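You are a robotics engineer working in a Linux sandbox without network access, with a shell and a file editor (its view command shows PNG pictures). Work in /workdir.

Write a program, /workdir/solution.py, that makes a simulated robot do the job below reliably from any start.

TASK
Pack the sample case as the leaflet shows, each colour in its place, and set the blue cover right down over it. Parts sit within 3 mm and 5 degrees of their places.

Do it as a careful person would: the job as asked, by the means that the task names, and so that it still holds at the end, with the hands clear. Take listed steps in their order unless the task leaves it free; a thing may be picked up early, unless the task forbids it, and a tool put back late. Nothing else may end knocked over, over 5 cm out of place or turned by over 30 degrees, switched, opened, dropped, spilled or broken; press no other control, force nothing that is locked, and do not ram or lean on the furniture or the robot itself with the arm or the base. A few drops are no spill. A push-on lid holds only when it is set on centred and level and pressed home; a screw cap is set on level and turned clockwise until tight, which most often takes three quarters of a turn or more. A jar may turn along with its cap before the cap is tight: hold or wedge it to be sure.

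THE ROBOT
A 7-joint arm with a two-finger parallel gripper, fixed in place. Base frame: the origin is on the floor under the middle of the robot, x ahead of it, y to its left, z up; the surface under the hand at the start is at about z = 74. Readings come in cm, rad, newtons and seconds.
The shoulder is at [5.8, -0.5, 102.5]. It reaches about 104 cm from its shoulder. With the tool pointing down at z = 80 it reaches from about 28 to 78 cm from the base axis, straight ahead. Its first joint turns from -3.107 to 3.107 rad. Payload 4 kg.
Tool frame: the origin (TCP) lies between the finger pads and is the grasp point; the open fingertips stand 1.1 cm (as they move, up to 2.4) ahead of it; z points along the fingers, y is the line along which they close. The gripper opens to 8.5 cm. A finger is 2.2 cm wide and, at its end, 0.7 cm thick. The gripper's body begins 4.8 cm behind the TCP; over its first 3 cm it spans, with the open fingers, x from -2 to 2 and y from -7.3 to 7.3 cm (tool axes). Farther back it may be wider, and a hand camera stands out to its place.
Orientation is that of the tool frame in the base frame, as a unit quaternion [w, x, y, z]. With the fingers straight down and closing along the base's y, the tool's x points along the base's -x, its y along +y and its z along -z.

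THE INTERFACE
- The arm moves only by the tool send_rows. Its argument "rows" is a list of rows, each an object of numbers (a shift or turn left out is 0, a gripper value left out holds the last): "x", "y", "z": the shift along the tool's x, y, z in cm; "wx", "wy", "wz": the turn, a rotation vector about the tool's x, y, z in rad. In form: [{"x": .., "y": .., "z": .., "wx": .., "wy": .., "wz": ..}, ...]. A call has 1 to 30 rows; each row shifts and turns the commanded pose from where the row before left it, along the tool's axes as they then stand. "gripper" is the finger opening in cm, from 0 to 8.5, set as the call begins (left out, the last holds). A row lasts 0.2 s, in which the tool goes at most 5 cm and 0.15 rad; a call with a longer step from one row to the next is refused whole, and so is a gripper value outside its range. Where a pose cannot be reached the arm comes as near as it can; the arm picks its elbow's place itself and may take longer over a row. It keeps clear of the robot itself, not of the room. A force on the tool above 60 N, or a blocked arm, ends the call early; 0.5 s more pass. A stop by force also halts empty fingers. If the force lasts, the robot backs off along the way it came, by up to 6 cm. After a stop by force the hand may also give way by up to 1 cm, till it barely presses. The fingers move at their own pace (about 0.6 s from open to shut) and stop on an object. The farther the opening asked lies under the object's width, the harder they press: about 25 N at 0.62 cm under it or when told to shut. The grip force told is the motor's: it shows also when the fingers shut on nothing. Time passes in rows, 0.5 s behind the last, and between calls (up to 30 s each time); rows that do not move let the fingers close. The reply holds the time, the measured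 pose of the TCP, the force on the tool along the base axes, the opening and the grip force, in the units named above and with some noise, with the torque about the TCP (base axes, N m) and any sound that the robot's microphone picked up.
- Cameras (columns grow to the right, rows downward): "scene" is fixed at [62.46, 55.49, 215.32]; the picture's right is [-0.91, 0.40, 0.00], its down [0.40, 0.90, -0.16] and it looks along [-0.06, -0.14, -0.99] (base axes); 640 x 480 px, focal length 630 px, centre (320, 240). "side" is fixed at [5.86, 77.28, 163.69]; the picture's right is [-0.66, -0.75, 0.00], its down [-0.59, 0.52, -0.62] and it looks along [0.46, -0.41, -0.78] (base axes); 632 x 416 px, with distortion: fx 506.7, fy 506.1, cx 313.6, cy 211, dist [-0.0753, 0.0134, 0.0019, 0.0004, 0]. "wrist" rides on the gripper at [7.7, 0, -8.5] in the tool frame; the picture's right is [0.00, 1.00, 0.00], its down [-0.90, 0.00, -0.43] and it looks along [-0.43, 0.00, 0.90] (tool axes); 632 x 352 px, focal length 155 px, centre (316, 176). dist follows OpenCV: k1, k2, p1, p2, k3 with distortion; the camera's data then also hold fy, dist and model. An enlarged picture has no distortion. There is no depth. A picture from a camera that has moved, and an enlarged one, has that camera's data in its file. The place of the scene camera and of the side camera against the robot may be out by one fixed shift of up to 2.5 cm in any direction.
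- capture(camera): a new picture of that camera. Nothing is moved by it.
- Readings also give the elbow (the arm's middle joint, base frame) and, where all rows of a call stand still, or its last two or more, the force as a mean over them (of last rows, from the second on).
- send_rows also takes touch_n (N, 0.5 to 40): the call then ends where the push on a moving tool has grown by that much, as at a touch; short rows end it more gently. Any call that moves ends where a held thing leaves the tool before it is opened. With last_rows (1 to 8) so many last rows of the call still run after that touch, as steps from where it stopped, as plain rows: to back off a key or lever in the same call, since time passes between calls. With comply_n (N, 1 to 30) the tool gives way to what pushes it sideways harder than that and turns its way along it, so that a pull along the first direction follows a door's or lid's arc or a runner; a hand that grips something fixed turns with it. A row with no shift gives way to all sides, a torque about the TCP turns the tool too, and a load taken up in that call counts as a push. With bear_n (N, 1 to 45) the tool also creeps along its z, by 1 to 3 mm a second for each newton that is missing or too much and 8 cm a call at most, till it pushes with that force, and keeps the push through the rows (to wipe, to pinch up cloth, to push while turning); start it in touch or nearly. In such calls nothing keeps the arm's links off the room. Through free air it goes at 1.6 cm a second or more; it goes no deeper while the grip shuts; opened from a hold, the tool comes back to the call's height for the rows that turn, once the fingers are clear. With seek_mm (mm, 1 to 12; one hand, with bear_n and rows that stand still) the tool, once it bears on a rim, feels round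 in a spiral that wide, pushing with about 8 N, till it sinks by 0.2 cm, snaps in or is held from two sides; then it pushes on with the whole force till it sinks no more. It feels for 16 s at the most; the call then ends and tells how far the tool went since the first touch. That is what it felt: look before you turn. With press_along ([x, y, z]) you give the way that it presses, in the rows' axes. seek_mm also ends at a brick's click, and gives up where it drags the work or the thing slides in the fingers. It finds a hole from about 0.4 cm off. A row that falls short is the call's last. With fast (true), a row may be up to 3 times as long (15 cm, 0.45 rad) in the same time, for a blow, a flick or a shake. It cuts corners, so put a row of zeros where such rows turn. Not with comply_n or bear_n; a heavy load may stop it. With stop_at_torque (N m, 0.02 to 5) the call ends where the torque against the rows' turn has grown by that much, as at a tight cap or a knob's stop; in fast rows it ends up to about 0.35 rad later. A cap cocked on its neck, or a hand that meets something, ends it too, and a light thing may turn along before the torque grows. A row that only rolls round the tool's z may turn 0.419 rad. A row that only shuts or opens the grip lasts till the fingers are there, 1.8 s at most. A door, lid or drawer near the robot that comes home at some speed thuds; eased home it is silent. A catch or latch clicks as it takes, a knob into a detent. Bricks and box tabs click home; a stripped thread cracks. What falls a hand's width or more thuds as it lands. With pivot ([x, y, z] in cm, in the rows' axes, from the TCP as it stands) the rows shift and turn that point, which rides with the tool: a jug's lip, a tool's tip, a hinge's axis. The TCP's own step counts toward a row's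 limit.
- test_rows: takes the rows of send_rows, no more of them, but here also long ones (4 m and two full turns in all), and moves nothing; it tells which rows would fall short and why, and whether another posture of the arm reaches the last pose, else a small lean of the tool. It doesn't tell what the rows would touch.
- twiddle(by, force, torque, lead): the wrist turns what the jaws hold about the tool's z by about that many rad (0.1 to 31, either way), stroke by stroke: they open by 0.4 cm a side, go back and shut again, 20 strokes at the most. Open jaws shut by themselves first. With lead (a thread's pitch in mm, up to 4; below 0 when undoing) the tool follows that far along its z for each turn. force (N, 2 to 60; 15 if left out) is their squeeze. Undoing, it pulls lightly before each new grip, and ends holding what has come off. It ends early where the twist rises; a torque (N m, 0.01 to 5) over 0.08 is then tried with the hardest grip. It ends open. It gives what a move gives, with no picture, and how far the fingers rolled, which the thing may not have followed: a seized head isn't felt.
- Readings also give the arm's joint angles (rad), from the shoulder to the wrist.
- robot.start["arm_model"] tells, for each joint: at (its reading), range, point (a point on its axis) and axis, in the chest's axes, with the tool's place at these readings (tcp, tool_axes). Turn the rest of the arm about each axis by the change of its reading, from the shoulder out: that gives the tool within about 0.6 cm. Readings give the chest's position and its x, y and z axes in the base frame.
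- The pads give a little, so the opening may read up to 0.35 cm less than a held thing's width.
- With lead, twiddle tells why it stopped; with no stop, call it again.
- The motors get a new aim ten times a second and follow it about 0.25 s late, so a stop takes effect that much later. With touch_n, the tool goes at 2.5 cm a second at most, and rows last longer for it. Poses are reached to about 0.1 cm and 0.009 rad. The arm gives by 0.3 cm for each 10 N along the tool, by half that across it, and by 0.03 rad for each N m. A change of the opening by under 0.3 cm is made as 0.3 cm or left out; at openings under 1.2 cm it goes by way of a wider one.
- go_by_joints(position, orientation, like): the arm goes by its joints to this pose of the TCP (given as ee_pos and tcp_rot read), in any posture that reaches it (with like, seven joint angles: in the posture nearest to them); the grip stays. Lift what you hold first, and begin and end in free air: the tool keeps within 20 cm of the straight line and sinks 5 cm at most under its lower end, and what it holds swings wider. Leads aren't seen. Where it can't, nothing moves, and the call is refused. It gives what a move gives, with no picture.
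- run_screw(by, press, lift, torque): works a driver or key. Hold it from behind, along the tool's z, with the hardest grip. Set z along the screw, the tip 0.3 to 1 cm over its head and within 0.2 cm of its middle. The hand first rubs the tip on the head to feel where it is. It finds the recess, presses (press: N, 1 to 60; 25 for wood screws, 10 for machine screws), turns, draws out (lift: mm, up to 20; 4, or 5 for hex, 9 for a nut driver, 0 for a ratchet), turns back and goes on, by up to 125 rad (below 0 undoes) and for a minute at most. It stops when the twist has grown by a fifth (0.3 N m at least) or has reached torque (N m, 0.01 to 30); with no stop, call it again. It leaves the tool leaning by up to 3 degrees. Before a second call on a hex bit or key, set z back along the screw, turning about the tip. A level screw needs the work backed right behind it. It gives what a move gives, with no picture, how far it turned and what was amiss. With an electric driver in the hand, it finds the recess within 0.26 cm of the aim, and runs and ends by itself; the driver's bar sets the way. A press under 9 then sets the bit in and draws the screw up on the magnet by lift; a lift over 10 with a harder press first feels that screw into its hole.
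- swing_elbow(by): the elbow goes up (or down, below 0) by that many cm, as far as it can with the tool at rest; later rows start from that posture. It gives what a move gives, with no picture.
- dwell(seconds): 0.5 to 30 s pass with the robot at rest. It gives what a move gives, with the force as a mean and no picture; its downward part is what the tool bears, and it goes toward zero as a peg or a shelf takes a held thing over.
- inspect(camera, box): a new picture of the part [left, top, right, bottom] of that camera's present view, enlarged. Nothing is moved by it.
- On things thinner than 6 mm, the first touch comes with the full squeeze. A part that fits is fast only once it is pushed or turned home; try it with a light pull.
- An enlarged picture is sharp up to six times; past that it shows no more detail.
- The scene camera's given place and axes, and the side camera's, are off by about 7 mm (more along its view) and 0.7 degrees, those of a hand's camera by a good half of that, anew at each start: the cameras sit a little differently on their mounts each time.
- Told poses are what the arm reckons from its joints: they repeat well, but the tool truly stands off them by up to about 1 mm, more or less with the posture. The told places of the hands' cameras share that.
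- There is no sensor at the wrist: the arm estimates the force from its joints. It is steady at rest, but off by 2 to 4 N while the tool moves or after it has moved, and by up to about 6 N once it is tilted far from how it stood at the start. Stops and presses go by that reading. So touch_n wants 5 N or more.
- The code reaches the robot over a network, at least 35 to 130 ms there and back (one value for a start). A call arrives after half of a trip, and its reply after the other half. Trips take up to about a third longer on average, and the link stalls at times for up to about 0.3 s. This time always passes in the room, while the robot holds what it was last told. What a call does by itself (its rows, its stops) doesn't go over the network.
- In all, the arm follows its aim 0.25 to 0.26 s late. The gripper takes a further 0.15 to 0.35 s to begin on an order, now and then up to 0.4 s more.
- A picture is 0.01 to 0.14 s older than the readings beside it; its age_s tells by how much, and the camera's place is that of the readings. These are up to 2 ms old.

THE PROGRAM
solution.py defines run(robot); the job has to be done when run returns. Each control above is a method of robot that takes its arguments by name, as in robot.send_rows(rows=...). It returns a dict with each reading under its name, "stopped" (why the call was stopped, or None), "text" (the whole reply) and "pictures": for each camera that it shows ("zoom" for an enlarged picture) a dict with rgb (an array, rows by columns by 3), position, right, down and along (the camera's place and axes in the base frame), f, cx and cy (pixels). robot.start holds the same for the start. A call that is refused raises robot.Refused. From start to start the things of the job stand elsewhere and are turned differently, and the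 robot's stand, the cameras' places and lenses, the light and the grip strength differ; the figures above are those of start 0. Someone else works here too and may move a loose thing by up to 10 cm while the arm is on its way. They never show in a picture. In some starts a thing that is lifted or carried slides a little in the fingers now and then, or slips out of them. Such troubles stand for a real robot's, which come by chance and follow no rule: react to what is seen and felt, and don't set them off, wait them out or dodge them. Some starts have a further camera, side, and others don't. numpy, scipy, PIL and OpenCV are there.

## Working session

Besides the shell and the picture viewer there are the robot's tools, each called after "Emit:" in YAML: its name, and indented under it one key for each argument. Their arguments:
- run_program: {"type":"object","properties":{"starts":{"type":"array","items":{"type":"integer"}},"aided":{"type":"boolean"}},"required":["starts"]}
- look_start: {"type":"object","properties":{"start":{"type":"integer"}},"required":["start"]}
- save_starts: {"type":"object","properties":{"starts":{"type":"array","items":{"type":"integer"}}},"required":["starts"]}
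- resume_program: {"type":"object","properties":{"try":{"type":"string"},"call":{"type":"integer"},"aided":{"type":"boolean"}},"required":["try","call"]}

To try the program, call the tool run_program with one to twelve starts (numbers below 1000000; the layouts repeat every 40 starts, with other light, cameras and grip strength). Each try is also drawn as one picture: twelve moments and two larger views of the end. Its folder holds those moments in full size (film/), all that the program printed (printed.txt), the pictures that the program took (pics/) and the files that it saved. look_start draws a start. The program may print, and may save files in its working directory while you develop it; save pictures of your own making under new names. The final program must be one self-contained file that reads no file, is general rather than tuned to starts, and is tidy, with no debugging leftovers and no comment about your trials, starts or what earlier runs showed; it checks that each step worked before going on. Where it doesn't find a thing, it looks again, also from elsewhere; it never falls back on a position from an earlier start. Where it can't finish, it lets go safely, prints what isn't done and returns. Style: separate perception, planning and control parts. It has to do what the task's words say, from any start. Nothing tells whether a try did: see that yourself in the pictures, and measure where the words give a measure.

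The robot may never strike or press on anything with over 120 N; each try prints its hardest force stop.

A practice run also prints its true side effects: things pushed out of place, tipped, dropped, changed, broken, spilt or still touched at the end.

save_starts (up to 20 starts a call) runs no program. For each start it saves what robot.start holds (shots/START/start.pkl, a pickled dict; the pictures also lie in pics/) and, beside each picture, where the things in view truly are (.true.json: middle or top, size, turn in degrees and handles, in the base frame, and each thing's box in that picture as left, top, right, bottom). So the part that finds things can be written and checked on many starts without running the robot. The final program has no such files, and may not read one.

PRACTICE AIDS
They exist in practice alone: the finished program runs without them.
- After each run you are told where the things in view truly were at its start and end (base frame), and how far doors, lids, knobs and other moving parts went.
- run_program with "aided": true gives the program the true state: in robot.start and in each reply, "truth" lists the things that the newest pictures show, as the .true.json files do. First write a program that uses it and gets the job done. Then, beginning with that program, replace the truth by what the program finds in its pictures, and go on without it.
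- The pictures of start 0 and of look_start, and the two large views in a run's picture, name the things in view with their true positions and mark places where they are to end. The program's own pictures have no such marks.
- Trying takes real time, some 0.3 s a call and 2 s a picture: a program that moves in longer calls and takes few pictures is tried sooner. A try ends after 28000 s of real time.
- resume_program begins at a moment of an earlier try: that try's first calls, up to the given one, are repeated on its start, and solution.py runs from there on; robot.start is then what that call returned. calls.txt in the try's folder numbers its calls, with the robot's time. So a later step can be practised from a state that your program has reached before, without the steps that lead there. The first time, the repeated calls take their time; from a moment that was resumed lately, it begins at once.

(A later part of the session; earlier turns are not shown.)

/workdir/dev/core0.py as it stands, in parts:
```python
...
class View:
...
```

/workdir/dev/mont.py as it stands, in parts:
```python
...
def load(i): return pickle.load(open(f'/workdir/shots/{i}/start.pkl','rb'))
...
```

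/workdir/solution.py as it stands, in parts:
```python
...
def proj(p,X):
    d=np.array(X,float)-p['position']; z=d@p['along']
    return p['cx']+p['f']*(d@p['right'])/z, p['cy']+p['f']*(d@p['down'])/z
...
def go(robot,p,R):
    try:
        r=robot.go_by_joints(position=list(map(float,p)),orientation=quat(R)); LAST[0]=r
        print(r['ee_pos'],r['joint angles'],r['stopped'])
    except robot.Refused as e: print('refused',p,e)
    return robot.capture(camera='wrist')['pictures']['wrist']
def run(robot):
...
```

View /workdir/dev/out/a.png

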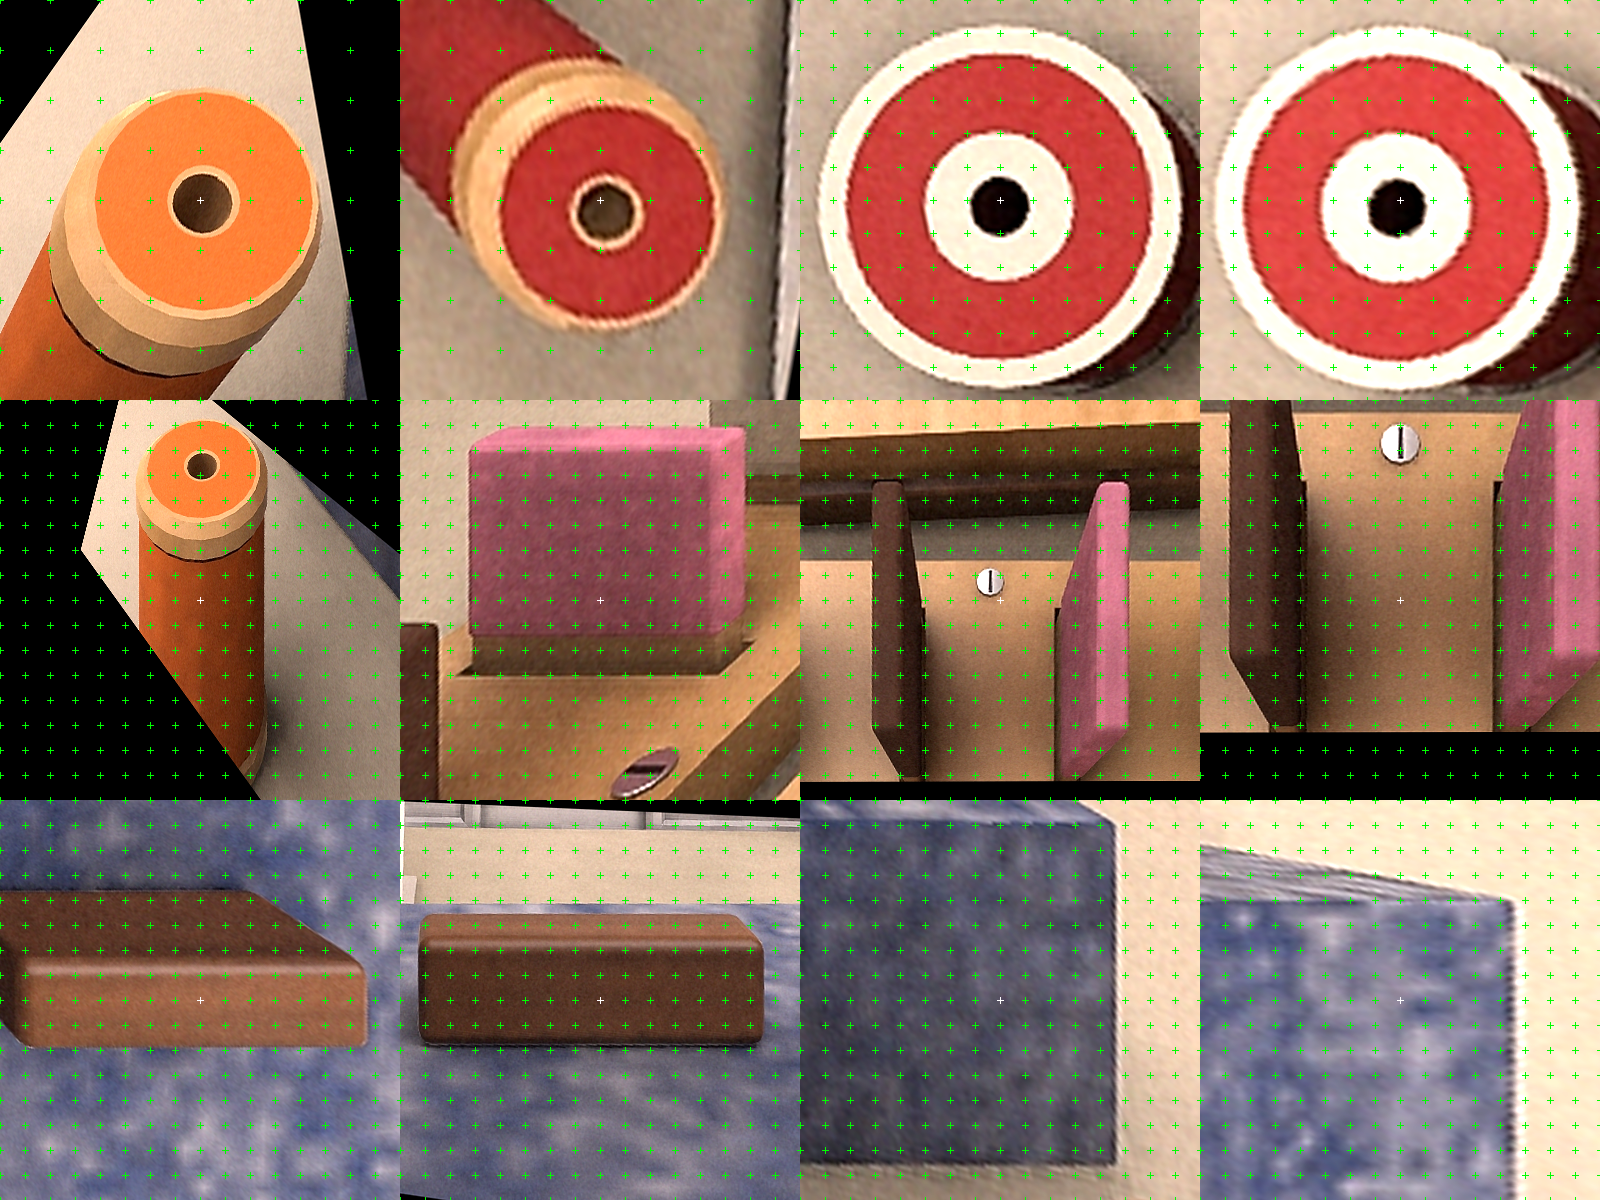

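```bash
mkdir -p /workdir/src && cd /workdir && cat > dev/exp1.py <<'E'
import numpy as np, pickle
from scipy.spatial.transform import Rotation as Rot
R0=np.array([[-1,0,0],[0,1,0],[0,0,-1.]])
def ori(yaw,tilt): return (Rot.from_euler('z',yaw,degrees=True)*Rot.from_euler('y',-tilt,degrees=True)).as_matrix()@R0
def quat(R):
    q=Rot.from_matrix(R).as_quat(); return [float(q[3]),float(q[0]),float(q[1]),float(q[2])]
def proj(p,X):
    d=np.array(X,float)-p['position']; z=d@p['along']
    return p['cx']+p['f']*(d@p['right'])/z, p['cy']+p['f']*(d@p['down'])/z
class H:
    def __init__(s,robot):
        s.r=robot; s.last=robot.start; s.log=[]; s.cp,s.cR=s.meas()
    def meas(s):
        w,x,y,z=s.last['tcp_rot']; return np.array(s.last['ee_pos']),Rot.from_quat([x,y,z,w]).as_matrix()
    def rep(s,tag,p,R):
        mp,mR=s.meas(); r=s.last
        print(tag,r['time'],'err',np.round(mp-p,2),np.round(Rot.from_matrix(mR@R.T).as_rotvec(),4),'F',r['wrist_force'],'w',r['width'],r['gripper_force'],r['joint angles'],r['stopped'],[ (k,v) for k,v in r.items() if k not in s.r.start])
    def joints(s,p,R):
        s.last=s.r.go_by_joints(position=list(map(float,p)),orientation=quat(R)); s.cp,s.cR=np.array(p,float),R; s.rep('J',p,R)
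    def move(s,p,R,step=3,cmd=True,tag='M',still=0,**k):
        p0,R0_=(s.cp,s.cR) if cmd else s.meas(); p=np.array(p,float)
        w=Rot.from_matrix(R0_.T@R).as_rotvec(); n=int(max(1,np.ceil(np.linalg.norm(p-p0)/step),np.ceil(np.linalg.norm(w)/.13)))
        rows=[]
        for i in range(n):
            Ri=R0_@Rot.from_rotvec(w*i/n).as_matrix(); d=Ri.T@(p-p0)/n
            rows.append(dict(zip(['x','y','z','wx','wy','wz'],map(float,np.r_[d,w/n]))))
        rows+=[{'x':0}]*still
        s.last=s.r.send_rows(rows=rows,**k); s.cp,s.cR=p,R; s.rep(tag,p,R)
        if s.last['stopped']: s.cp,s.cR=s.meas()
    def grip(s,w):
        s.last=s.r.send_rows(rows=[{'x':0}],gripper=w); s.rep('G',s.cp,s.cR)
    def zoom(s,X,k,cam='wrist',tag=''):
        if cam=='wrist':
            p,R=s.meas(); P=dict(position=p+R@[7.69,0,-8.5],right=R@[0,1,0],down=R@[-.9026,0,-.4305],along=R@[-.4305,0,.9026],f=155.4,cx=316,cy=176); H,W=352,632
        else: P=s.r.start['pictures'][cam]; H,W=P['rgb'].shape[:2]
        u,v=proj(P,X); w,h=W/k/2,H/k/2
        u=np.clip(u,w,W-w); v=np.clip(v,h,H-h)
        r=s.r.inspect(camera=cam,box=[int(u-w),int(v-h),int(u+w),int(v+h)]); s.log.append((tag,s.last,r)); return r
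def run(robot):
    h=H(robot)
    try: go(h)
    finally: pickle.dump(h.log,open('log.pkl','wb'))
def go(h):
    side=h.r.start['pictures']['side']; print(side['position'])
    # hand seen from the side
    d=np.array([45,20,105])-side['position']; az=np.degrees(np.arctan2(d[1],d[0]))
    for yaw in (az+90,az+180,az-90):
        h.joints([45,20,100],ori(yaw,0)); h.zoom([45,20,110],3,'side','hand')
    h.joints([50,-5,90],ori(180,0))
    # fingertip heights
    for w in (8.5,5.4,2.6,0.0):
        h.move([50,-5,77.5],ori(180,0),gripper=w)
        h.move([50,-5,74.5],ori(180,0),step=.1,touch_n=5,tag=f'touch{w}')
        print(h.last['ee_pos'])
    h.move([50,-5,88],ori(180,0),gripper=3)
    # card
    R=ori(90,0)
    h.move([55.8,13.45,88],R); h.zoom([55.8,13.5,78],3,tag='card hover')
    for k in range(3): h.move([55.8,13.45,88],R,cmd=False,tag='fix')
    for d in (.03,.06,.09,.12,.09,.06): h.move([55.8+d,13.45,88],R,tag='tiny')
    h.move([55.8,13.45,80.1],R,touch_n=8); h.zoom([55.8,14.5,78],3,tag='card at')
    h.grip(0.3); h.zoom([55.8,14.5,78],3,tag='card shut')
    h.move([55.8,13.45,88],R); h.zoom([55.8,14.5,86],3,tag='card up'); h.zoom([55.8,16,82.5],6,tag='card foot'); h.zoom([55.8,13.5,85],6,'side',tag='card side')
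    h.move([55.8,13.45,88],ori(az+90+180,0)) if 0 else None
    h.joints([50,20,95],ori(az+90,0));h.zoom([50,20,92],6,'side',tag='card side')
    h.joints([50,20,95],ori(az+180,0));h.zoom([50,20,92],6,'side',tag='card side')
    h.joints([55.8,13.45,90],R)
    h.move([55.8,13.45,82],R);h.move([55.8,13.45,80.],R,step=.1,touch_n=6)
    h.grip(2.5); h.move([55.8,13.45,90],R)
E
cp dev/exp1.py solution.py
```

```text
(no output)
```

Emit:
run_program:
  starts: [2]
  aided: true

```text
start 2: the program ran to its end; ended at 84 s after 44 calls; force stops 0; side effects: none; picture: runs/008_start2/film.png
truly, at the start (base frame, cm): sample case middle [53.4, 32.5, 76.5], turned -87.0 degrees; blue silk bobbin middle [35.9, 56.8, 76.6], turned -92.0 degrees; yellow silk bobbin middle [35.1, 75.3, 76.6], turned 142.0 degrees; red silk bobbin middle [68.1, 28.4, 76.6], turned -140.0 degrees; green silk bobbin middle [34.2, 52.2, 76.6], turned -175.0 degrees; orange silk bobbin middle [48.1, 69.6, 76.6], turned 134.0 degrees; purple silk bobbin middle [43.6, 50.2, 76.6], turned 133.0 degrees; pink wool card middle [55.8, 13.5, 77.3], turned -90.0 degrees; teal wool card middle [46.8, 13.5, 77.3], turned -90.0 degrees; cream wool card middle [60.2, 13.5, 77.3], turned -90.0 degrees; brown wool card middle [51.3, 13.5, 77.3], turned -90.0 degrees; green braid reel middle [36.5, 7.3, 75.0], turned 38.0 degrees; red braid reel middle [38.9, 30.1, 75.0], turned 161.0 degrees; case cover middle [60.7, 61.6, 78.6], turned 87.0 degrees
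truly, at the end (base frame, cm): sample case middle [53.4, 32.5, 76.5], turned -87.0 degrees; blue silk bobbin middle [35.9, 56.8, 76.6], turned -92.0 degrees; yellow silk bobbin middle [35.1, 75.3, 76.6], turned 142.0 degrees; red silk bobbin middle [68.1, 28.4, 76.6], turned -140.0 degrees; green silk bobbin middle [34.2, 52.2, 76.6], turned -175.0 degrees; orange silk bobbin middle [48.1, 69.6, 76.6], turned 134.0 degrees; purple silk bobbin middle [43.6, 50.2, 76.6], turned 133.0 degrees; pink wool card middle [55.8, 13.6, 77.3], turned -90.0 degrees; teal wool card middle [46.8, 13.5, 77.3], turned -90.0 degrees; cream wool card middle [60.2, 13.5, 77.3], turned -90.0 degrees; brown wool card middle [51.3, 13.5, 77.3], turned -90.0 degrees; green braid reel middle [36.5, 7.3, 75.0], turned 38.0 degrees; red braid reel middle [38.9, 30.1, 75.0], turned 161.0 degrees; case cover middle [60.7, 61.6, 78.6], turned 87.0 degrees; leaflet middle [82.7, 35.1, 87.3], turned -92.0 degrees
.0 [0.29, 0.646, 0.049, 1.497, -0.035, 1.0, -1.803] None [("joints allow a turn about the tool's z of", [2.094, -5.76])]
tiny 57.0 err [ 0.11 -0.03  0.08] [-0.0014  0.0014  0.    ] F [-0.4, -0.5, -0.5] w 3.0 0.2 [0.29, 0.646, 0.049, 1.497, -0.035, 1.0, -1.803] None [("joints allow a turn about the tool's z of", [2.094, -5.76])]
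tiny 57.8 err [ 0.13 -0.03  0.07] [-0.0014  0.0014  0.    ] F [-0.3, -0.4, -0.6] w 3.0 0.0 [0.29, 0.646, 0.049, 1.497, -0.035, 1.0, -1.803] None [("joints allow a turn about the tool's z of", [2.094, -5.76])]
M 61.5 err [ 0.11 -0.02  0.  ] [-0.0014  0.0014  0.    ] F [-0.1, 0.6, 0.8] w 3.0 0.1 [0.293, 0.763, 0.052, 1.576, -0.049, 0.806, -1.791] None [("joints allow a turn about the tool's z of", [2.094, -5.76])]
G 63.0 err [ 0.06 -0.01  0.01] [-0.0085 -0.0028  0.    ] F [-0.6, 0.7, -0.3] w 0.64 25.8 [0.302, 0.763, 0.059, 1.578, -0.044, 0.805, -1.799] None [('mean force', [-0.29, 0.5, 0.16]), ("joints allow a turn about the tool's z of", [2.094, -5.76])]
M 64.3 err [0.05 0.04 0.07] [-0.0085 -0.0028  0.    ] F [0.9, -0.9, -1.3] w 0.64 26.8 [0.293, 0.642, 0.044, 1.504, -0.021, 0.995, -1.819] None [("joints allow a turn about the tool's z of", [2.094, -5.76])]
J 69.2 err [-0.05  0.   -0.02] [-0.006  -0.0008  0.0033] F [0.7, -0.3, -0.8] w 0.64 26.4 [1.164, 0.909, 1.499, 1.55, -0.902, 1.525, -2.529] None []
J 73.2 err [-0.01  0.   -0.04] [0.0008 0.0044 0.0022] F [0.1, -0.3, -0.6] w 0.64 25.8 [0.771, 0.529, 0.546, 1.534, -0.29, 1.162, -1.475] None []
J 75.2 err [-0.04  0.1   0.05] [ 0.      0.     -0.0028] F [-0.7, 0.5, -0.3] w 0.64 26.0 [0.609, 0.663, 0.583, 1.494, -0.389, 1.101, -1.518] None []
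M 77.2 err [-0.02 -0.04 -0.1 ] [ 0.      0.     -0.0028] F [0.1, 0.1, 1.5] w 0.64 26.3 [0.574, 0.775, 0.525, 1.581, -0.459, 0.911, -1.461] None [("joints allow a turn about the tool's z of", [2.094, -5.76])]
M 81.8 err [0.02 0.04 0.12] [-0.0028  0.     -0.0028] F [1.1, 0.8, 4.0] w 0.64 26.1 [0.569, 0.803, 0.511, 1.593, -0.475, 0.873, -1.45] None [("joints allow a turn about the tool's z of", [2.094, -5.76])]
G 83.0 err [-0.04  0.03 -0.05] [-0.0028  0.     -0.0028] F [1.8, 1.4, 2.4] w 2.49 0.1 [0.567, 0.805, 0.51, 1.595, -0.476, 0.867, -1.449] None [('mean force', [1.35, 0.97, 3.09]), ("joints allow a turn about the tool's z of", [2.094, -5.76])]
M 84.4 err [0.   0.02 0.07] [-0.0014 -0.0014  0.    ] F [0.4, 0.0, -0.6] w 2.49 0.1 [0.604, 0.661, 0.576, 1.494, -0.382, 1.098, -1.522] None [("joints allow a turn about the tool's z of", [1.92, -5.585])]
```

```bash
cd /workdir && sed -e 's/\[("joints allow.*//' -e 's/, ("joints.*//' runs/008_start2/printed.txt | cut -c1-230 | head -32; cat > dev/util.py <<'E'
import cv2,numpy as np
def tile(ims,cols,out,rgb=True,scale=1):
    h=max(i.shape[0] for i in ims); w=max(i.shape[1] for i in ims)
    ims=[cv2.copyMakeBorder(np.ascontiguousarray(i),0,h-i.shape[0],0,w-i.shape[1],0) for i in ims]
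    while len(ims)%cols: ims.append(ims[0]*0)
    im=np.vstack([np.hstack(ims[k:k+cols]) for k in range(0,len(ims),cols)])
    if scale!=1: im=cv2.resize(im,None,fx=scale,fy=scale,interpolation=cv2.INTER_AREA if scale<1 else cv2.INTER_CUBIC)
    cv2.imwrite(out,im[:,:,::-1] if rgb else im)
E
cd dev; python3 - <<'E'
import pickle
from util import *
L=pickle.load(open('/workdir/runs/008_start2/log.pkl','rb'))
print([l[0] for l in L]); tile([l[2]['pictures']['zoom']['rgb'] for l in L],3,'out/a.png')
E
```

```text
[ 17.35 123.29 173.31]
J 4.4 err [-0.04 -0.03 -0.02] [-0.0022  0.0017  0.0013] F [-1.1, 1.8, 0.3] w 8.51 0.1 [-0.157, 0.531, -0.993, 1.559, 0.457, 1.304, 2.508] None []
J 17.3 err [ 0.06 -0.01 -0.02] [ 0.0012  0.0016 -0.0006] F [0.8, -0.3, -0.7] w 8.51 0.0 [0.695, 0.354, 0.316, 1.588, -0.117, 1.218, -1.665] None []
J 21.5 err [0.01 0.05 0.  ] [-0.0015 -0.0042 -0.0007] F [0.0, -0.1, 0.0] w 8.51 0.0 [-0.021, 0.445, -0.735, 1.566, 0.312, 1.248, -0.503] None []
J 23.5 err [-0.01 -0.02  0.  ] [ 0.     0.    -0.004] F [0.8, 1.1, 1.3] w 8.51 0.0 [-0.401, 0.515, -0.417, 1.733, 0.25, 0.948, -0.117] None []
M 25.1 err [-0.02  0.05 -0.01] [-0.002  0.002 -0.002] F [0.0, 0.8, 1.6] w 8.51 0.1 [-0.316, 0.728, -0.302, 1.854, 0.354, 0.614, -0.208] None 
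touch8.5 31.3 err [0.03 0.01 0.58] [-0.002  0.    -0.004] F [-0.7, 0.4, 2.8] w 8.51 0.2 [-0.3, 0.775, -0.274, 1.862, 0.372, 0.553, -0.222] stopped in row 28: the force on the tool changed by as much as was asked; the commanded pos
[50.03, -4.99, 75.08]
M 32.6 err [-0.02  0.02 -0.03] [-0.002  0.     0.008] F [0.6, -0.1, -0.4] w 5.43 0.0 [-0.318, 0.728, -0.302, 1.854, 0.353, 0.613, -0.195] None 
touch5.4 36.6 err [-0.03 -0.03  1.51] [0.    0.002 0.008] F [0.0, -0.6, 1.9] w 5.43 0.2 [-0.307, 0.757, -0.284, 1.861, 0.363, 0.576, -0.204] stopped in row 17: the force on the tool changed by as much as was asked; the commanded p
[49.97, -5.03, 76.01]
M 37.9 err [ 0.02  0.05 -0.02] [ 0.     0.002 -0.002] F [0.8, -0.1, -1.4] w 2.63 0.1 [-0.314, 0.728, -0.297, 1.854, 0.346, 0.613, -0.201] None 
touch2.6 41.0 err [-0.01 -0.01  1.87] [ 0.     0.002 -0.002] F [-0.2, 0.4, 1.9] w 2.63 0.1 [-0.307, 0.749, -0.284, 1.859, 0.354, 0.585, -0.206] stopped in row 12: the force on the tool changed by as much as was asked; the commande
[49.99, -5.01, 76.37]
M 42.3 err [0.05 0.03 0.  ] [ 0.004 -0.004 -0.002] F [0.5, -0.9, 0.0] w 0.0 21.1 [-0.318, 0.724, -0.298, 1.859, 0.344, 0.604, -0.195] None 
touch0.0 45.5 err [-0.05  0.05  1.89] [ 0.004 -0.004 -0.002] F [0.4, -0.9, 2.0] w 0.0 21.4 [-0.309, 0.745, -0.284, 1.866, 0.351, 0.574, -0.202] stopped in row 13: the force on the tool changed by as much as was asked; the commande
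[49.95, -4.95, 76.39]
M 47.1 err [0.04 0.03 0.03] [-0.002 -0.004 -0.002] F [-0.1, 0.1, -1.2] w 3.0 0.0 [-0.368, 0.538, -0.37, 1.763, 0.244, 0.883, -0.112] None 
M 50.5 err [ 0.05  0.06 -0.02] [0.0014 0.0014 0.    ] F [-0.4, -1.3, 0.5] w 3.0 0.0 [0.29, 0.646, 0.047, 1.503, -0.035, 0.995, -1.805] None 
fix 51.4 err [-0.03 -0.03 -0.04] [0.0014 0.0014 0.    ] F [0.6, -1.4, 0.4] w 3.0 0.1 [0.291, 0.644, 0.049, 1.506, -0.033, 0.993, -1.805] None 
fix 52.2 err [-0.03 -0.03 -0.04] [-0.0014  0.0014  0.    ] F [0.6, -1.5, 0.4] w 3.0 0.1 [0.291, 0.644, 0.049, 1.506, -0.033, 0.993, -1.805] None 
fix 53.0 err [0.06 0.03 0.07] [-0.0014  0.0014  0.    ] F [-0.1, -1.8, -0.6] w 3.0 0.1 [0.291, 0.644, 0.049, 1.501, -0.035, 0.998, -1.805] None 
tiny 53.8 err [0.02 0.03 0.05] [-0.0014  0.0014  0.    ] F [-0.1, -1.8, -0.6] w 3.0 0.0 [0.291, 0.644, 0.049, 1.501, -0.035, 0.998, -1.805] None 
tiny 54.6 err [-0.01  0.03  0.06] [-0.0014  0.0014  0.    ] F [-0.1, -1.8, -0.6] w 3.0 0.1 [0.291, 0.644, 0.049, 1.501, -0.035, 0.998, -1.805] None 
tiny 55.4 err [ 0.11 -0.04  0.07] [-0.0014  0.0014  0.    ] F [-0.3, -0.5, -0.5] w 3.0 0.1 [0.29, 0.648, 0.049, 1.497, -0.035, 1.0, -1.803] None 
tiny 56.2 err [ 0.07 -0.03  0.07] [-0.0014  0.0014  0.    ] F [-0.3, -0.5, -0.6] w 3.0 0.0 [0.29, 0.646, 0.049, 1.497, -0.035, 1.0, -1.803] None 
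tiny 57.0 err [ 0.11 -0.03  0.08] [-0.0014  0.0014  0.    ] F [-0.4, -0.5, -0.5] w 3.0 0.2 [0.29, 0.646, 0.049, 1.497, -0.035, 1.0, -1.803] None 
tiny 57.8 err [ 0.13 -0.03  0.07] [-0.0014  0.0014  0.    ] F [-0.3, -0.4, -0.6] w 3.0 0.0 [0.29, 0.646, 0.049, 1.497, -0.035, 1.0, -1.803] None 
M 61.5 err [ 0.11 -0.02  0.  ] [-0.0014  0.0014  0.    ] F [-0.1, 0.6, 0.8] w 3.0 0.1 [0.293, 0.763, 0.052, 1.576, -0.049, 0.806, -1.791] None 
G 63.0 err [ 0.06 -0.01  0.01] [-0.0085 -0.0028  0.    ] F [-0.6, 0.7, -0.3] w 0.64 25.8 [0.302, 0.763, 0.059, 1.578, -0.044, 0.805, -1.799] None [('mean force', [-0.29, 0.5, 0.16])
M 64.3 err [0.05 0.04 0.07] [-0.0085 -0.0028  0.    ] F [0.9, -0.9, -1.3] w 0.64 26.8 [0.293, 0.642, 0.044, 1.504, -0.021, 0.995, -1.819] None 
J 69.2 err [-0.05  0.   -0.02] [-0.006  -0.0008  0.0033] F [0.7, -0.3, -0.8] w 0.64 26.4 [1.164, 0.909, 1.499, 1.55, -0.902, 1.525, -2.529] None []
['hand', 'hand', 'hand', 'card hover', 'card at', 'card shut', 'card up', 'card foot', 'card side', 'card side', 'card side']
```

View /workdir/dev/out/a.png

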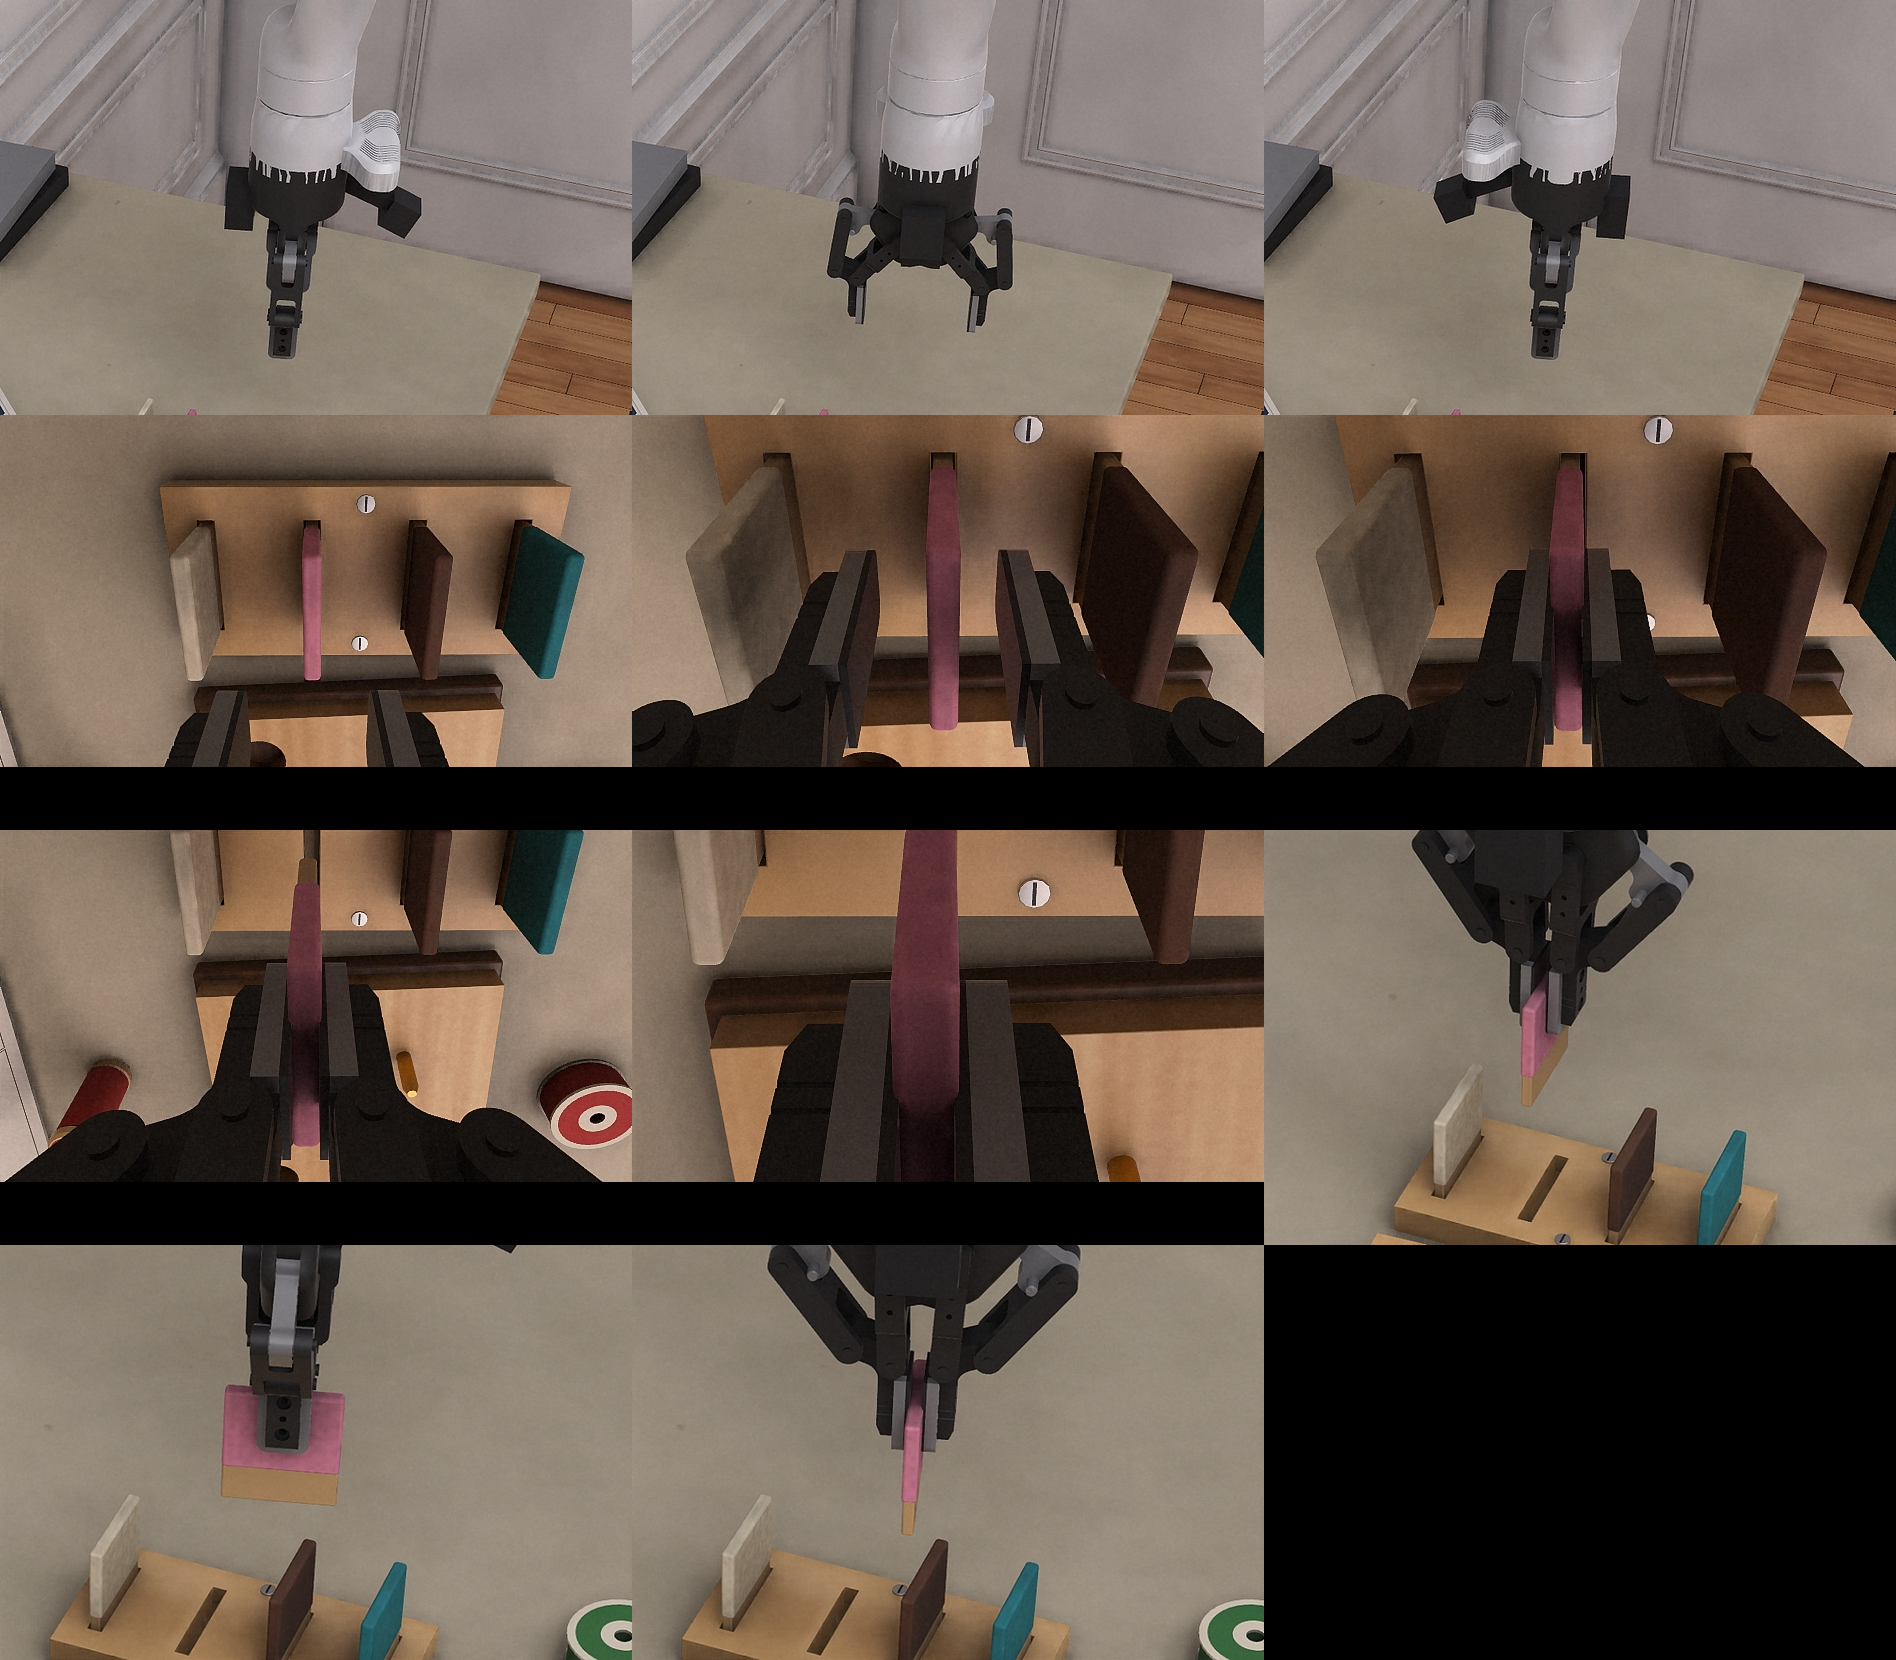

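```bash
cd /workdir/dev && cat > geo4.py <<'E'
from core0 import *
from util import *
L=pickle.load(open('/workdir/runs/008_start2/log.pkl','rb'))
x=pickle.load(open('out/x.pkl','rb')); he=np.array([x[f'h{i}'] for i in range(6)])
def T(l):
    w,a,b,c=l[1]['tcp_rot']; return np.array(l[1]['ee_pos']),Rot.from_quat([a,b,c,w]).as_matrix()
def ortho(v,o,ex,ey,hw,hh,res,step=1.,he=np.zeros(6),gain=2.):
    xs,ys=np.meshgrid(np.arange(-hw,hw,res),np.arange(hh,-hh,-res))
    X=np.array(o)+xs[...,None]*ex+ys[...,None]*ey
    uv=v.proj(X,he)-.5
    im=cv2.remap(v.rgb,uv[...,0].astype('f4'),uv[...,1].astype('f4'),cv2.INTER_CUBIC)
    im=np.clip(255*(im/255.)**(1/gain),0,255).astype('u1')
    for k in np.arange(-int(hw/step),int(hw/step)+1)*step:
        for j in np.arange(-int(hh/step),int(hh/step)+1)*step:
            cv2.drawMarker(im,(int(round((k+hw)/res)),int(round((hh-j)/res))),(0,255,0) if k or j else (255,0,0),cv2.MARKER_CROSS,5,1)
    return im
V=[View(l[2]['pictures']['zoom']) for l in L]
if __name__=='__main__':
  ims=[]
  p,R=T(L[0]); ims.append(ortho(V[0],p+R@[0,0,-8],R[:,0],-R[:,2],12,14,.04))
  p,R=T(L[1]); ims.append(ortho(V[1],p+R@[0,0,-8],R[:,1],-R[:,2],12,14,.04))
  p,R=T(L[5]); ims.append(ortho(V[5],p+R@[1.1,0,0],R[:,1],-R[:,2],3,3.5,.01,.5,he))
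  tile(ims,3,'out/a.png')
  ims=[]
  p,R=T(L[9]); ims.append(ortho(V[9],p+R@[0,0,3],R[:,0],-R[:,2],4,5,.02,.5,gain=1))
  p,R=T(L[10]); ims.append(ortho(V[10],p+R@[0,0,3],R[:,1],-R[:,2],4,5,.02,.5,gain=1))
  p,R=T(L[6]); ims.append(ortho(V[6],p+R@[2.5,0,3],R[:,1],-R[:,2],2,2.5*1.3,.013,.5,he,1.5))
  p,R=T(L[6]); ims.append(ortho(V[6],p+R@[0,0,0],R[:,1],R[:,0],2,2.5*1.3,.013,.5,he,1.5))
  tile(ims,4,'out/b.png')
E
python3 geo4.py
```

```text
(no output)
```

View /workdir/dev/out/a.png

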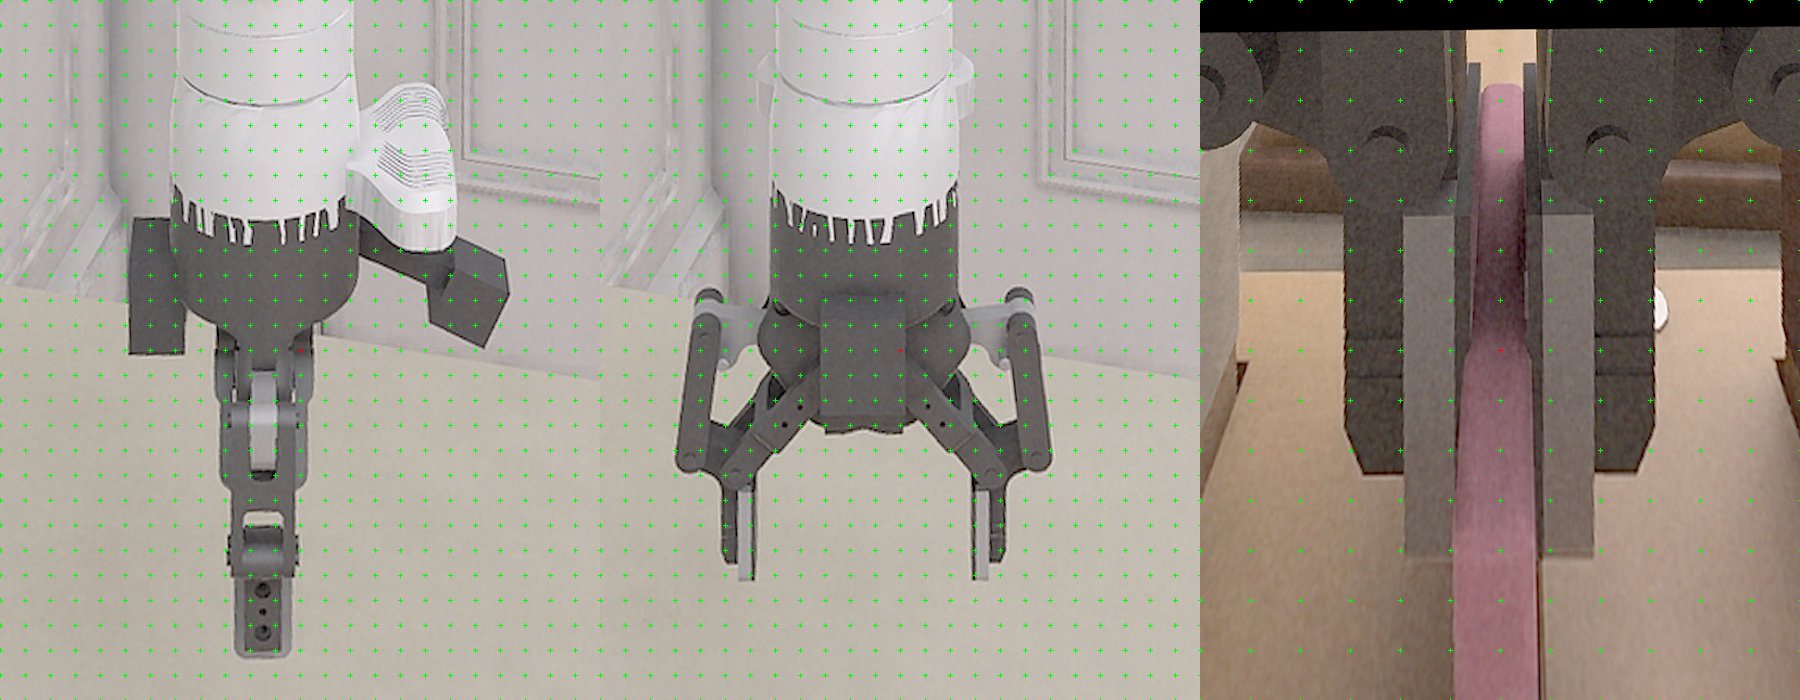

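View /workdir/dev/out/b.png

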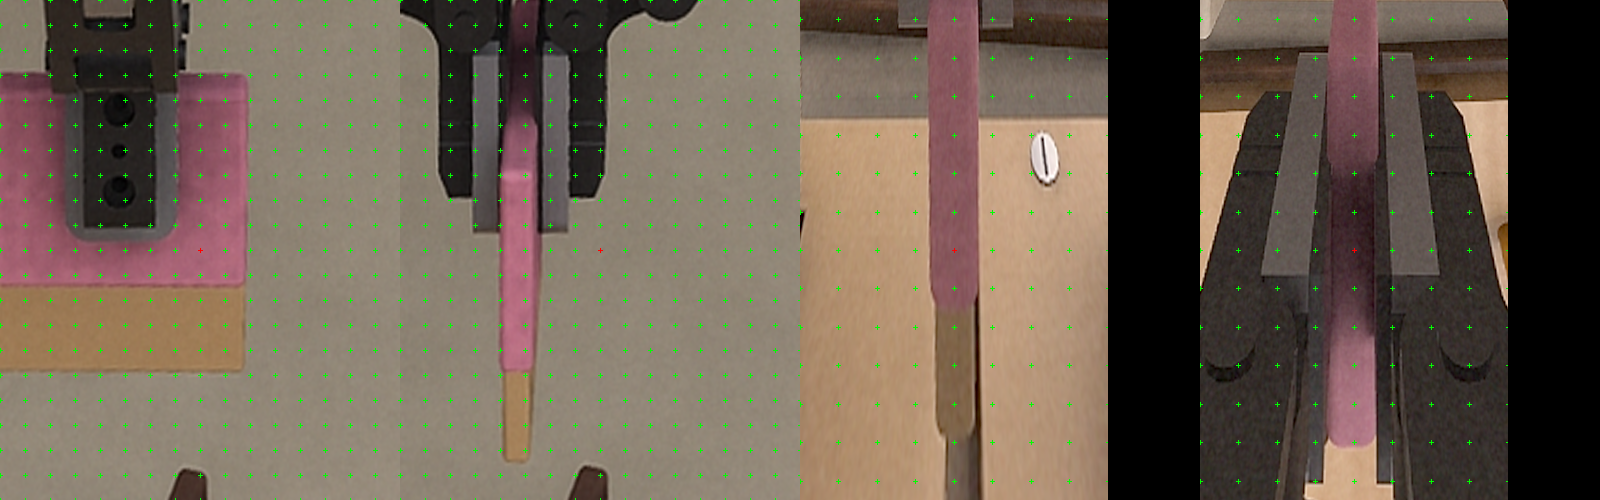

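```bash
cd /workdir && grep -o "stopped in row 28.*" runs/008_start2/printed.txt | head -1; cat > src/a_base.py <<'E'
"""Pack the sample case as its leaflet shows and set the cover down over it.

Lengths are in cm, angles in rad, poses are 4x4 matrices in the robot's base frame.
The frame of every thing lies in the middle of its underside, with z up.
"""
from dataclasses import dataclass, field
from itertools import permutations, product

import cv2
import numpy as np
from scipy.ndimage import maximum_filter
from scipy.spatial import ConvexHull
from scipy.spatial.transform import Rotation

# =============================================================================
# The things of the job
# =============================================================================

NOMINAL_TABLE = 74.0

PLINTH = (25.3, 16.1, 1.2)
BLOCK = (24.4, 15.2, 1.4)
DECK = PLINTH[2] + BLOCK[2]                     # height of the case's upper face
HOLES = [(3.8 * i - 9.5, 4.7) for i in range(6)]
HOLE_RADIUS = 1.34
SLOTS = [(-8.0, 1.2 - 2.4 * i) for i in range(4)]
SLOT = (5.1, 0.69)
PEGS = [(0.2, -2.8), (7.8, -2.8)]
PEG = (0.8, 0.8, 2.4)

SIZES = {"bobbin": (2.6, 2.6, 5.2), "reel": (5.4, 5.4, 2.0), "card": (5.0, 0.7, 5.6),
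         "cover": (25.1, 15.9, 6.95)}
LABELS = {"bobbin": (0.29, 0.37, 1.08), "reel": (0.44, 1.12, 2.29)}   # radii: bore, ring, label
FLANGE = 0.5                                    # height of a bobbin's wooden ends
CARD_FOOT = (4.9, 0.5, 1.8)
HANDLE = (7.0, 1.8, 2.2)

SHEET = (42.0, 29.7)
SHEET_SLOPE = np.radians(63.0)

COLOURS = {
    "bobbin": {"red": (190, 45, 42), "orange": (235, 115, 40), "yellow": (230, 190, 50),
               "green": (70, 140, 65), "blue": (50, 75, 160), "purple": (125, 65, 150)},
    "card": {"teal": (25, 125, 130), "brown": (80, 52, 42), "pink": (205, 105, 145),
             "cream": (205, 195, 170)},
    "reel": {"red": (190, 45, 42), "green": (50, 125, 65)},
    "cover": {"blue": (50, 62, 110)},
}


class Trouble(Exception):
    """A step could not be done as planned."""


# =============================================================================
# Geometry
# =============================================================================

UP = np.array([0.0, 0.0, 1.0])
FINGERS_DOWN = np.diag([-1.0, 1.0, -1.0])


def unit(v):
    return v / np.maximum(np.linalg.norm(v, axis=-1, keepdims=True), 1e-9)


def wrap(angle, period=2 * np.pi):
    return (angle + period / 2) % period - period / 2


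def pose(position=(0, 0, 0), axes=np.eye(3)):
    result = np.eye(4)
    result[:3, :3], result[:3, 3] = axes, position
    return result


def turn(rotation_vector):
    return cv2.Rodrigues(np.asarray(rotation_vector, float))[0]


def upright(position, yaw=0.0):
    return pose(position, turn(yaw * UP))


def inverse(frame):
    return pose(-frame[:3, 3] @ frame[:3, :3], frame[:3, :3].T)


def place(frame, points):
    return np.asarray(points, float) @ frame[:3, :3].T + frame[:3, 3]


def raised(frame, by):
    return pose(frame[:3, 3] + by * UP, frame[:3, :3])


def nudged(frame, step):
    """The frame shifted and turned along its own axes by (x, y, z, wx, wy, wz)."""
    return frame @ pose(step[:3], turn(step[3:]))


def step_between(start, end):
    change = inverse(start) @ end
    return np.r_[change[:3, 3], Rotation.from_matrix(change[:3, :3]).as_rotvec()]


def yaw_of(frame):
    return np.arctan2(frame[1, 0], frame[0, 0])


def lean_of(frame):
    return np.arccos(np.clip(frame[2, 2], -1, 1))


def hand_axes(yaw, tilt, roll=0.0):
    """Tool axes with the fingers leaning by tilt toward the heading yaw.

    The camera sits on the side opposite to yaw, so a negative tilt puts it on top.
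    """
    return turn(yaw * UP) @ turn((0, -tilt, 0)) @ turn((roll, 0, 0)) @ FINGERS_DOWN


def hand_angles(frame):
    yaw, pitch, roll = Rotation.from_matrix(frame[:3, :3] @ FINGERS_DOWN).as_euler("ZYX")
    return yaw, -pitch, roll


@dataclass
class Solid:
    """A box, or a cylinder along z, about the origin of its frame."""
    frame: np.ndarray
    half: np.ndarray
    round: bool = False

    @classmethod
    def standing(cls, frame, size, at=(0, 0, 0), round=False):
        half = np.array(size) / 2
        return cls(frame @ pose(np.add(at, half * UP)), half, round)

    @classmethod
    def spanning(cls, x, y, z):
        low, high = np.sort(np.array([x, y, z], float)).T
        return cls(pose((low + high) / 2), (high - low) / 2)

    def moved(self, frame):
        return Solid(frame @ self.frame, self.half, self.round)

    def distance(self, points):
        local = np.abs((points - self.frame[:3, 3]) @ self.frame[:3, :3])
        if self.round:
            local = np.stack([np.hypot(local[..., 0], local[..., 1]), local[..., 2]], -1)
        over = local - (self.half[1:] if self.round else self.half)
        return np.linalg.norm(np.maximum(over, 0), axis=-1) + np.minimum(over.max(-1), 0)

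    def hides(self, eye, points, margin=0.0):
        """Which of the points lie behind this solid, grown by margin, as seen from eye."""
        back = inverse(self.frame)
        start, half = place(back, eye), self.half + margin
        way = place(back, points) - start
        way = np.where(np.abs(way) < 1e-9, 1e-9, way)
        ends = np.stack([(-half - start) / way, (half - start) / way])
        enter, leave = ends.min(0).max(-1), ends.max(0).min(-1)
        if self.round:
            a, b = (way[..., :2] ** 2).sum(-1), way[..., :2] @ start[:2]
            root = np.sqrt(np.maximum(b * b - a * (start[:2] @ start[:2] - half[0] ** 2), 0))
            enter, leave = np.maximum(enter, (-b - root) / a), np.minimum(leave, (root - b) / a)
        return (enter < leave) & (enter < 1) & (leave > 0)

    def skin(self, spacing):
        """Points spread over the surface."""
        ticks = [np.linspace(-h, h, int(np.ceil(2 * h / spacing)) + 1) for h in self.half]
        grid = np.array(list(product(*ticks)))
        grid = grid[(np.abs(grid) > self.half - 1e-6).any(1)]
        if self.round:
            radius = np.maximum(np.hypot(grid[:, :1], grid[:, 1:2]), 1e-9)
            grid[:, :2] *= np.minimum(1, self.half[0] / radius)
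        return place(self.frame, grid)


def solids_of(kind, frame):
    if kind == "case":
        return ([Solid.standing(frame, PLINTH), Solid.standing(frame, BLOCK, (0, 0, PLINTH[2]))]
                + [Solid.standing(frame, PEG, (x, y, DECK), True) for x, y in PEGS])
    if kind == "leaflet":
        return [Solid.standing(frame, (*SHEET, 3.0), (0, 0, -3.0))]
    body = [Solid.standing(frame, SIZES[kind], round=kind in LABELS)]
    if kind == "cover":
        body.append(Solid.standing(frame, HANDLE, (0, 0, SIZES[kind][2])))
    return body


def fingertip(opening):
    """How far the fingertips stand ahead of the TCP; they swing forward as they close."""
    return 1.1 + 0.93 * (np.sqrt(5.715 ** 2 - (opening / 2 - 0.49) ** 2) - 4.305)


def finger_solids(opening):
    tip, gap = fingertip(opening), opening / 2
    shapes = [((-1.1, 1.1), (0, 0.7), (tip - 3.75, tip)),
              ((-0.75, 0.75), (0.7, 1.3), (tip - 3.75, tip - 0.25))]
    return [Solid.spanning(x, side * (gap + np.array(y)), z)
            for x, y, z in shapes for side in (-1, 1)]


def body_solids(opening):
    knuckle, gap = fingertip(opening) - 3.75, opening / 2
    links = [((-1.4, 1.4), (gap + 0.1, gap + 1.6), (knuckle - 1.2, knuckle)),
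             ((-1.5, 1.5), (gap + 1.0, gap + 3.1), (knuckle - 2.5, knuckle - 0.5)),
             ((-2.0, 2.0), (0.4 * gap + 0.3, 5.0 + 0.55 * gap), (-10.0, knuckle - 1.7))]
    return ([Solid.spanning(x, side * np.array(y), z) for x, y, z in links for side in (-1, 1)]
            + [Solid.spanning((-2.0, 2.0), (-3.8, 3.8), (-9.0, -5.5)),
               Solid(pose((0, 0, -20.0)), np.array([4.0, 4.0, 11.5]), True),
               Solid.spanning((-5.4, -3.0), (-1.7, 1.7), (-13.0, -9.0))])


CAMERA_SOLIDS = [Solid.spanning((6.4, 10.0), (-1.6, 1.6), (-11.8, -8.2)),
                 Solid.spanning((3.5, 7.8), (-4.6, 4.6), (-18.5, -14.0))]


@dataclass(eq=False)
class Thing:
    kind: str
    colour: str = ""
    frame: np.ndarray = None            # None while nobody knows where it is
    seat: int = None                    # which place of its kind it has in the case
    packed: bool = False

    def __str__(self):
        return f"{self.colour} {self.kind}".strip()

    def solids(self):
        return [] if self.frame is None else solids_of(self.kind, self.frame)

    def seat_in_case(self):
        if self.kind == "cover":
            return pose((0, 0, PLINTH[2]))
        spots = {"bobbin": HOLES, "card": SLOTS, "reel": PEGS}[self.kind]
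        return pose((*spots[self.seat], DECK if self.kind == "reel" else PLINTH[2]))


E
cat > dev/kin_test.py <<'E'
import sys; sys.path.insert(0,'/workdir/src')
from a_base import *
import pickle
for i in (0,1,3):
    m=pickle.load(open(f'/workdir/shots/{i}/start.pkl','rb'))['arm_model']
    P=np.array(m['point']); print(np.linalg.norm(np.diff(P,axis=0),axis=1), np.linalg.norm(P[3]-P[1]),np.linalg.norm(P[5]-P[3]),np.linalg.norm(P[5]-m['tcp']), m['at'])
print([fingertip(w) for w in (8.5,5.4,2.6,.7,0)])
E
python3 dev/kin_test.py
```

```text
stopped in row 28: the force on the tool changed by as much as was asked; the commanded pose now lies on the row's line, as far along as the tool got [("joints allow a turn about the tool's z of", [4.189, -4.014]), ('stopped in row 28', "the force on the tool changed by as much as was asked; the commanded pose now lies on the row's line, as far along as the tool got")]
[12.85144739 21.04620868 21.05339403 20.84825652 10.59757048 16.74000597] 42.085804019883 31.442943564494723 30.95000807754337 [-0.39078, 0.40998, -1.12068, 1.47515, 0.36844, 1.4858, 2.41466]
[12.85122951 21.05075058 21.04831822 20.85534943 10.59696655 16.75002687] 42.08006891629338 31.449166920603794 30.95001453957655 [1.15209, 0.32481, -0.04643, 1.54689, 0.01518, 1.2706, 1.94168]
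[12.85107389 21.04386134 21.04698078 20.85429452 10.59034938 16.74000597] 42.07292122018627 31.441671393232262 30.95001615508464 [-0.11502, 0.50091, 0.59917, 1.41843, -0.28309, 1.31022, -2.41309]
[np.float64(1.098984540212234), np.float64(1.9978227799407402), np.float64(2.3576457161235487), np.float64(2.4097050100195645), np.float64(2.391728269066338)]
```

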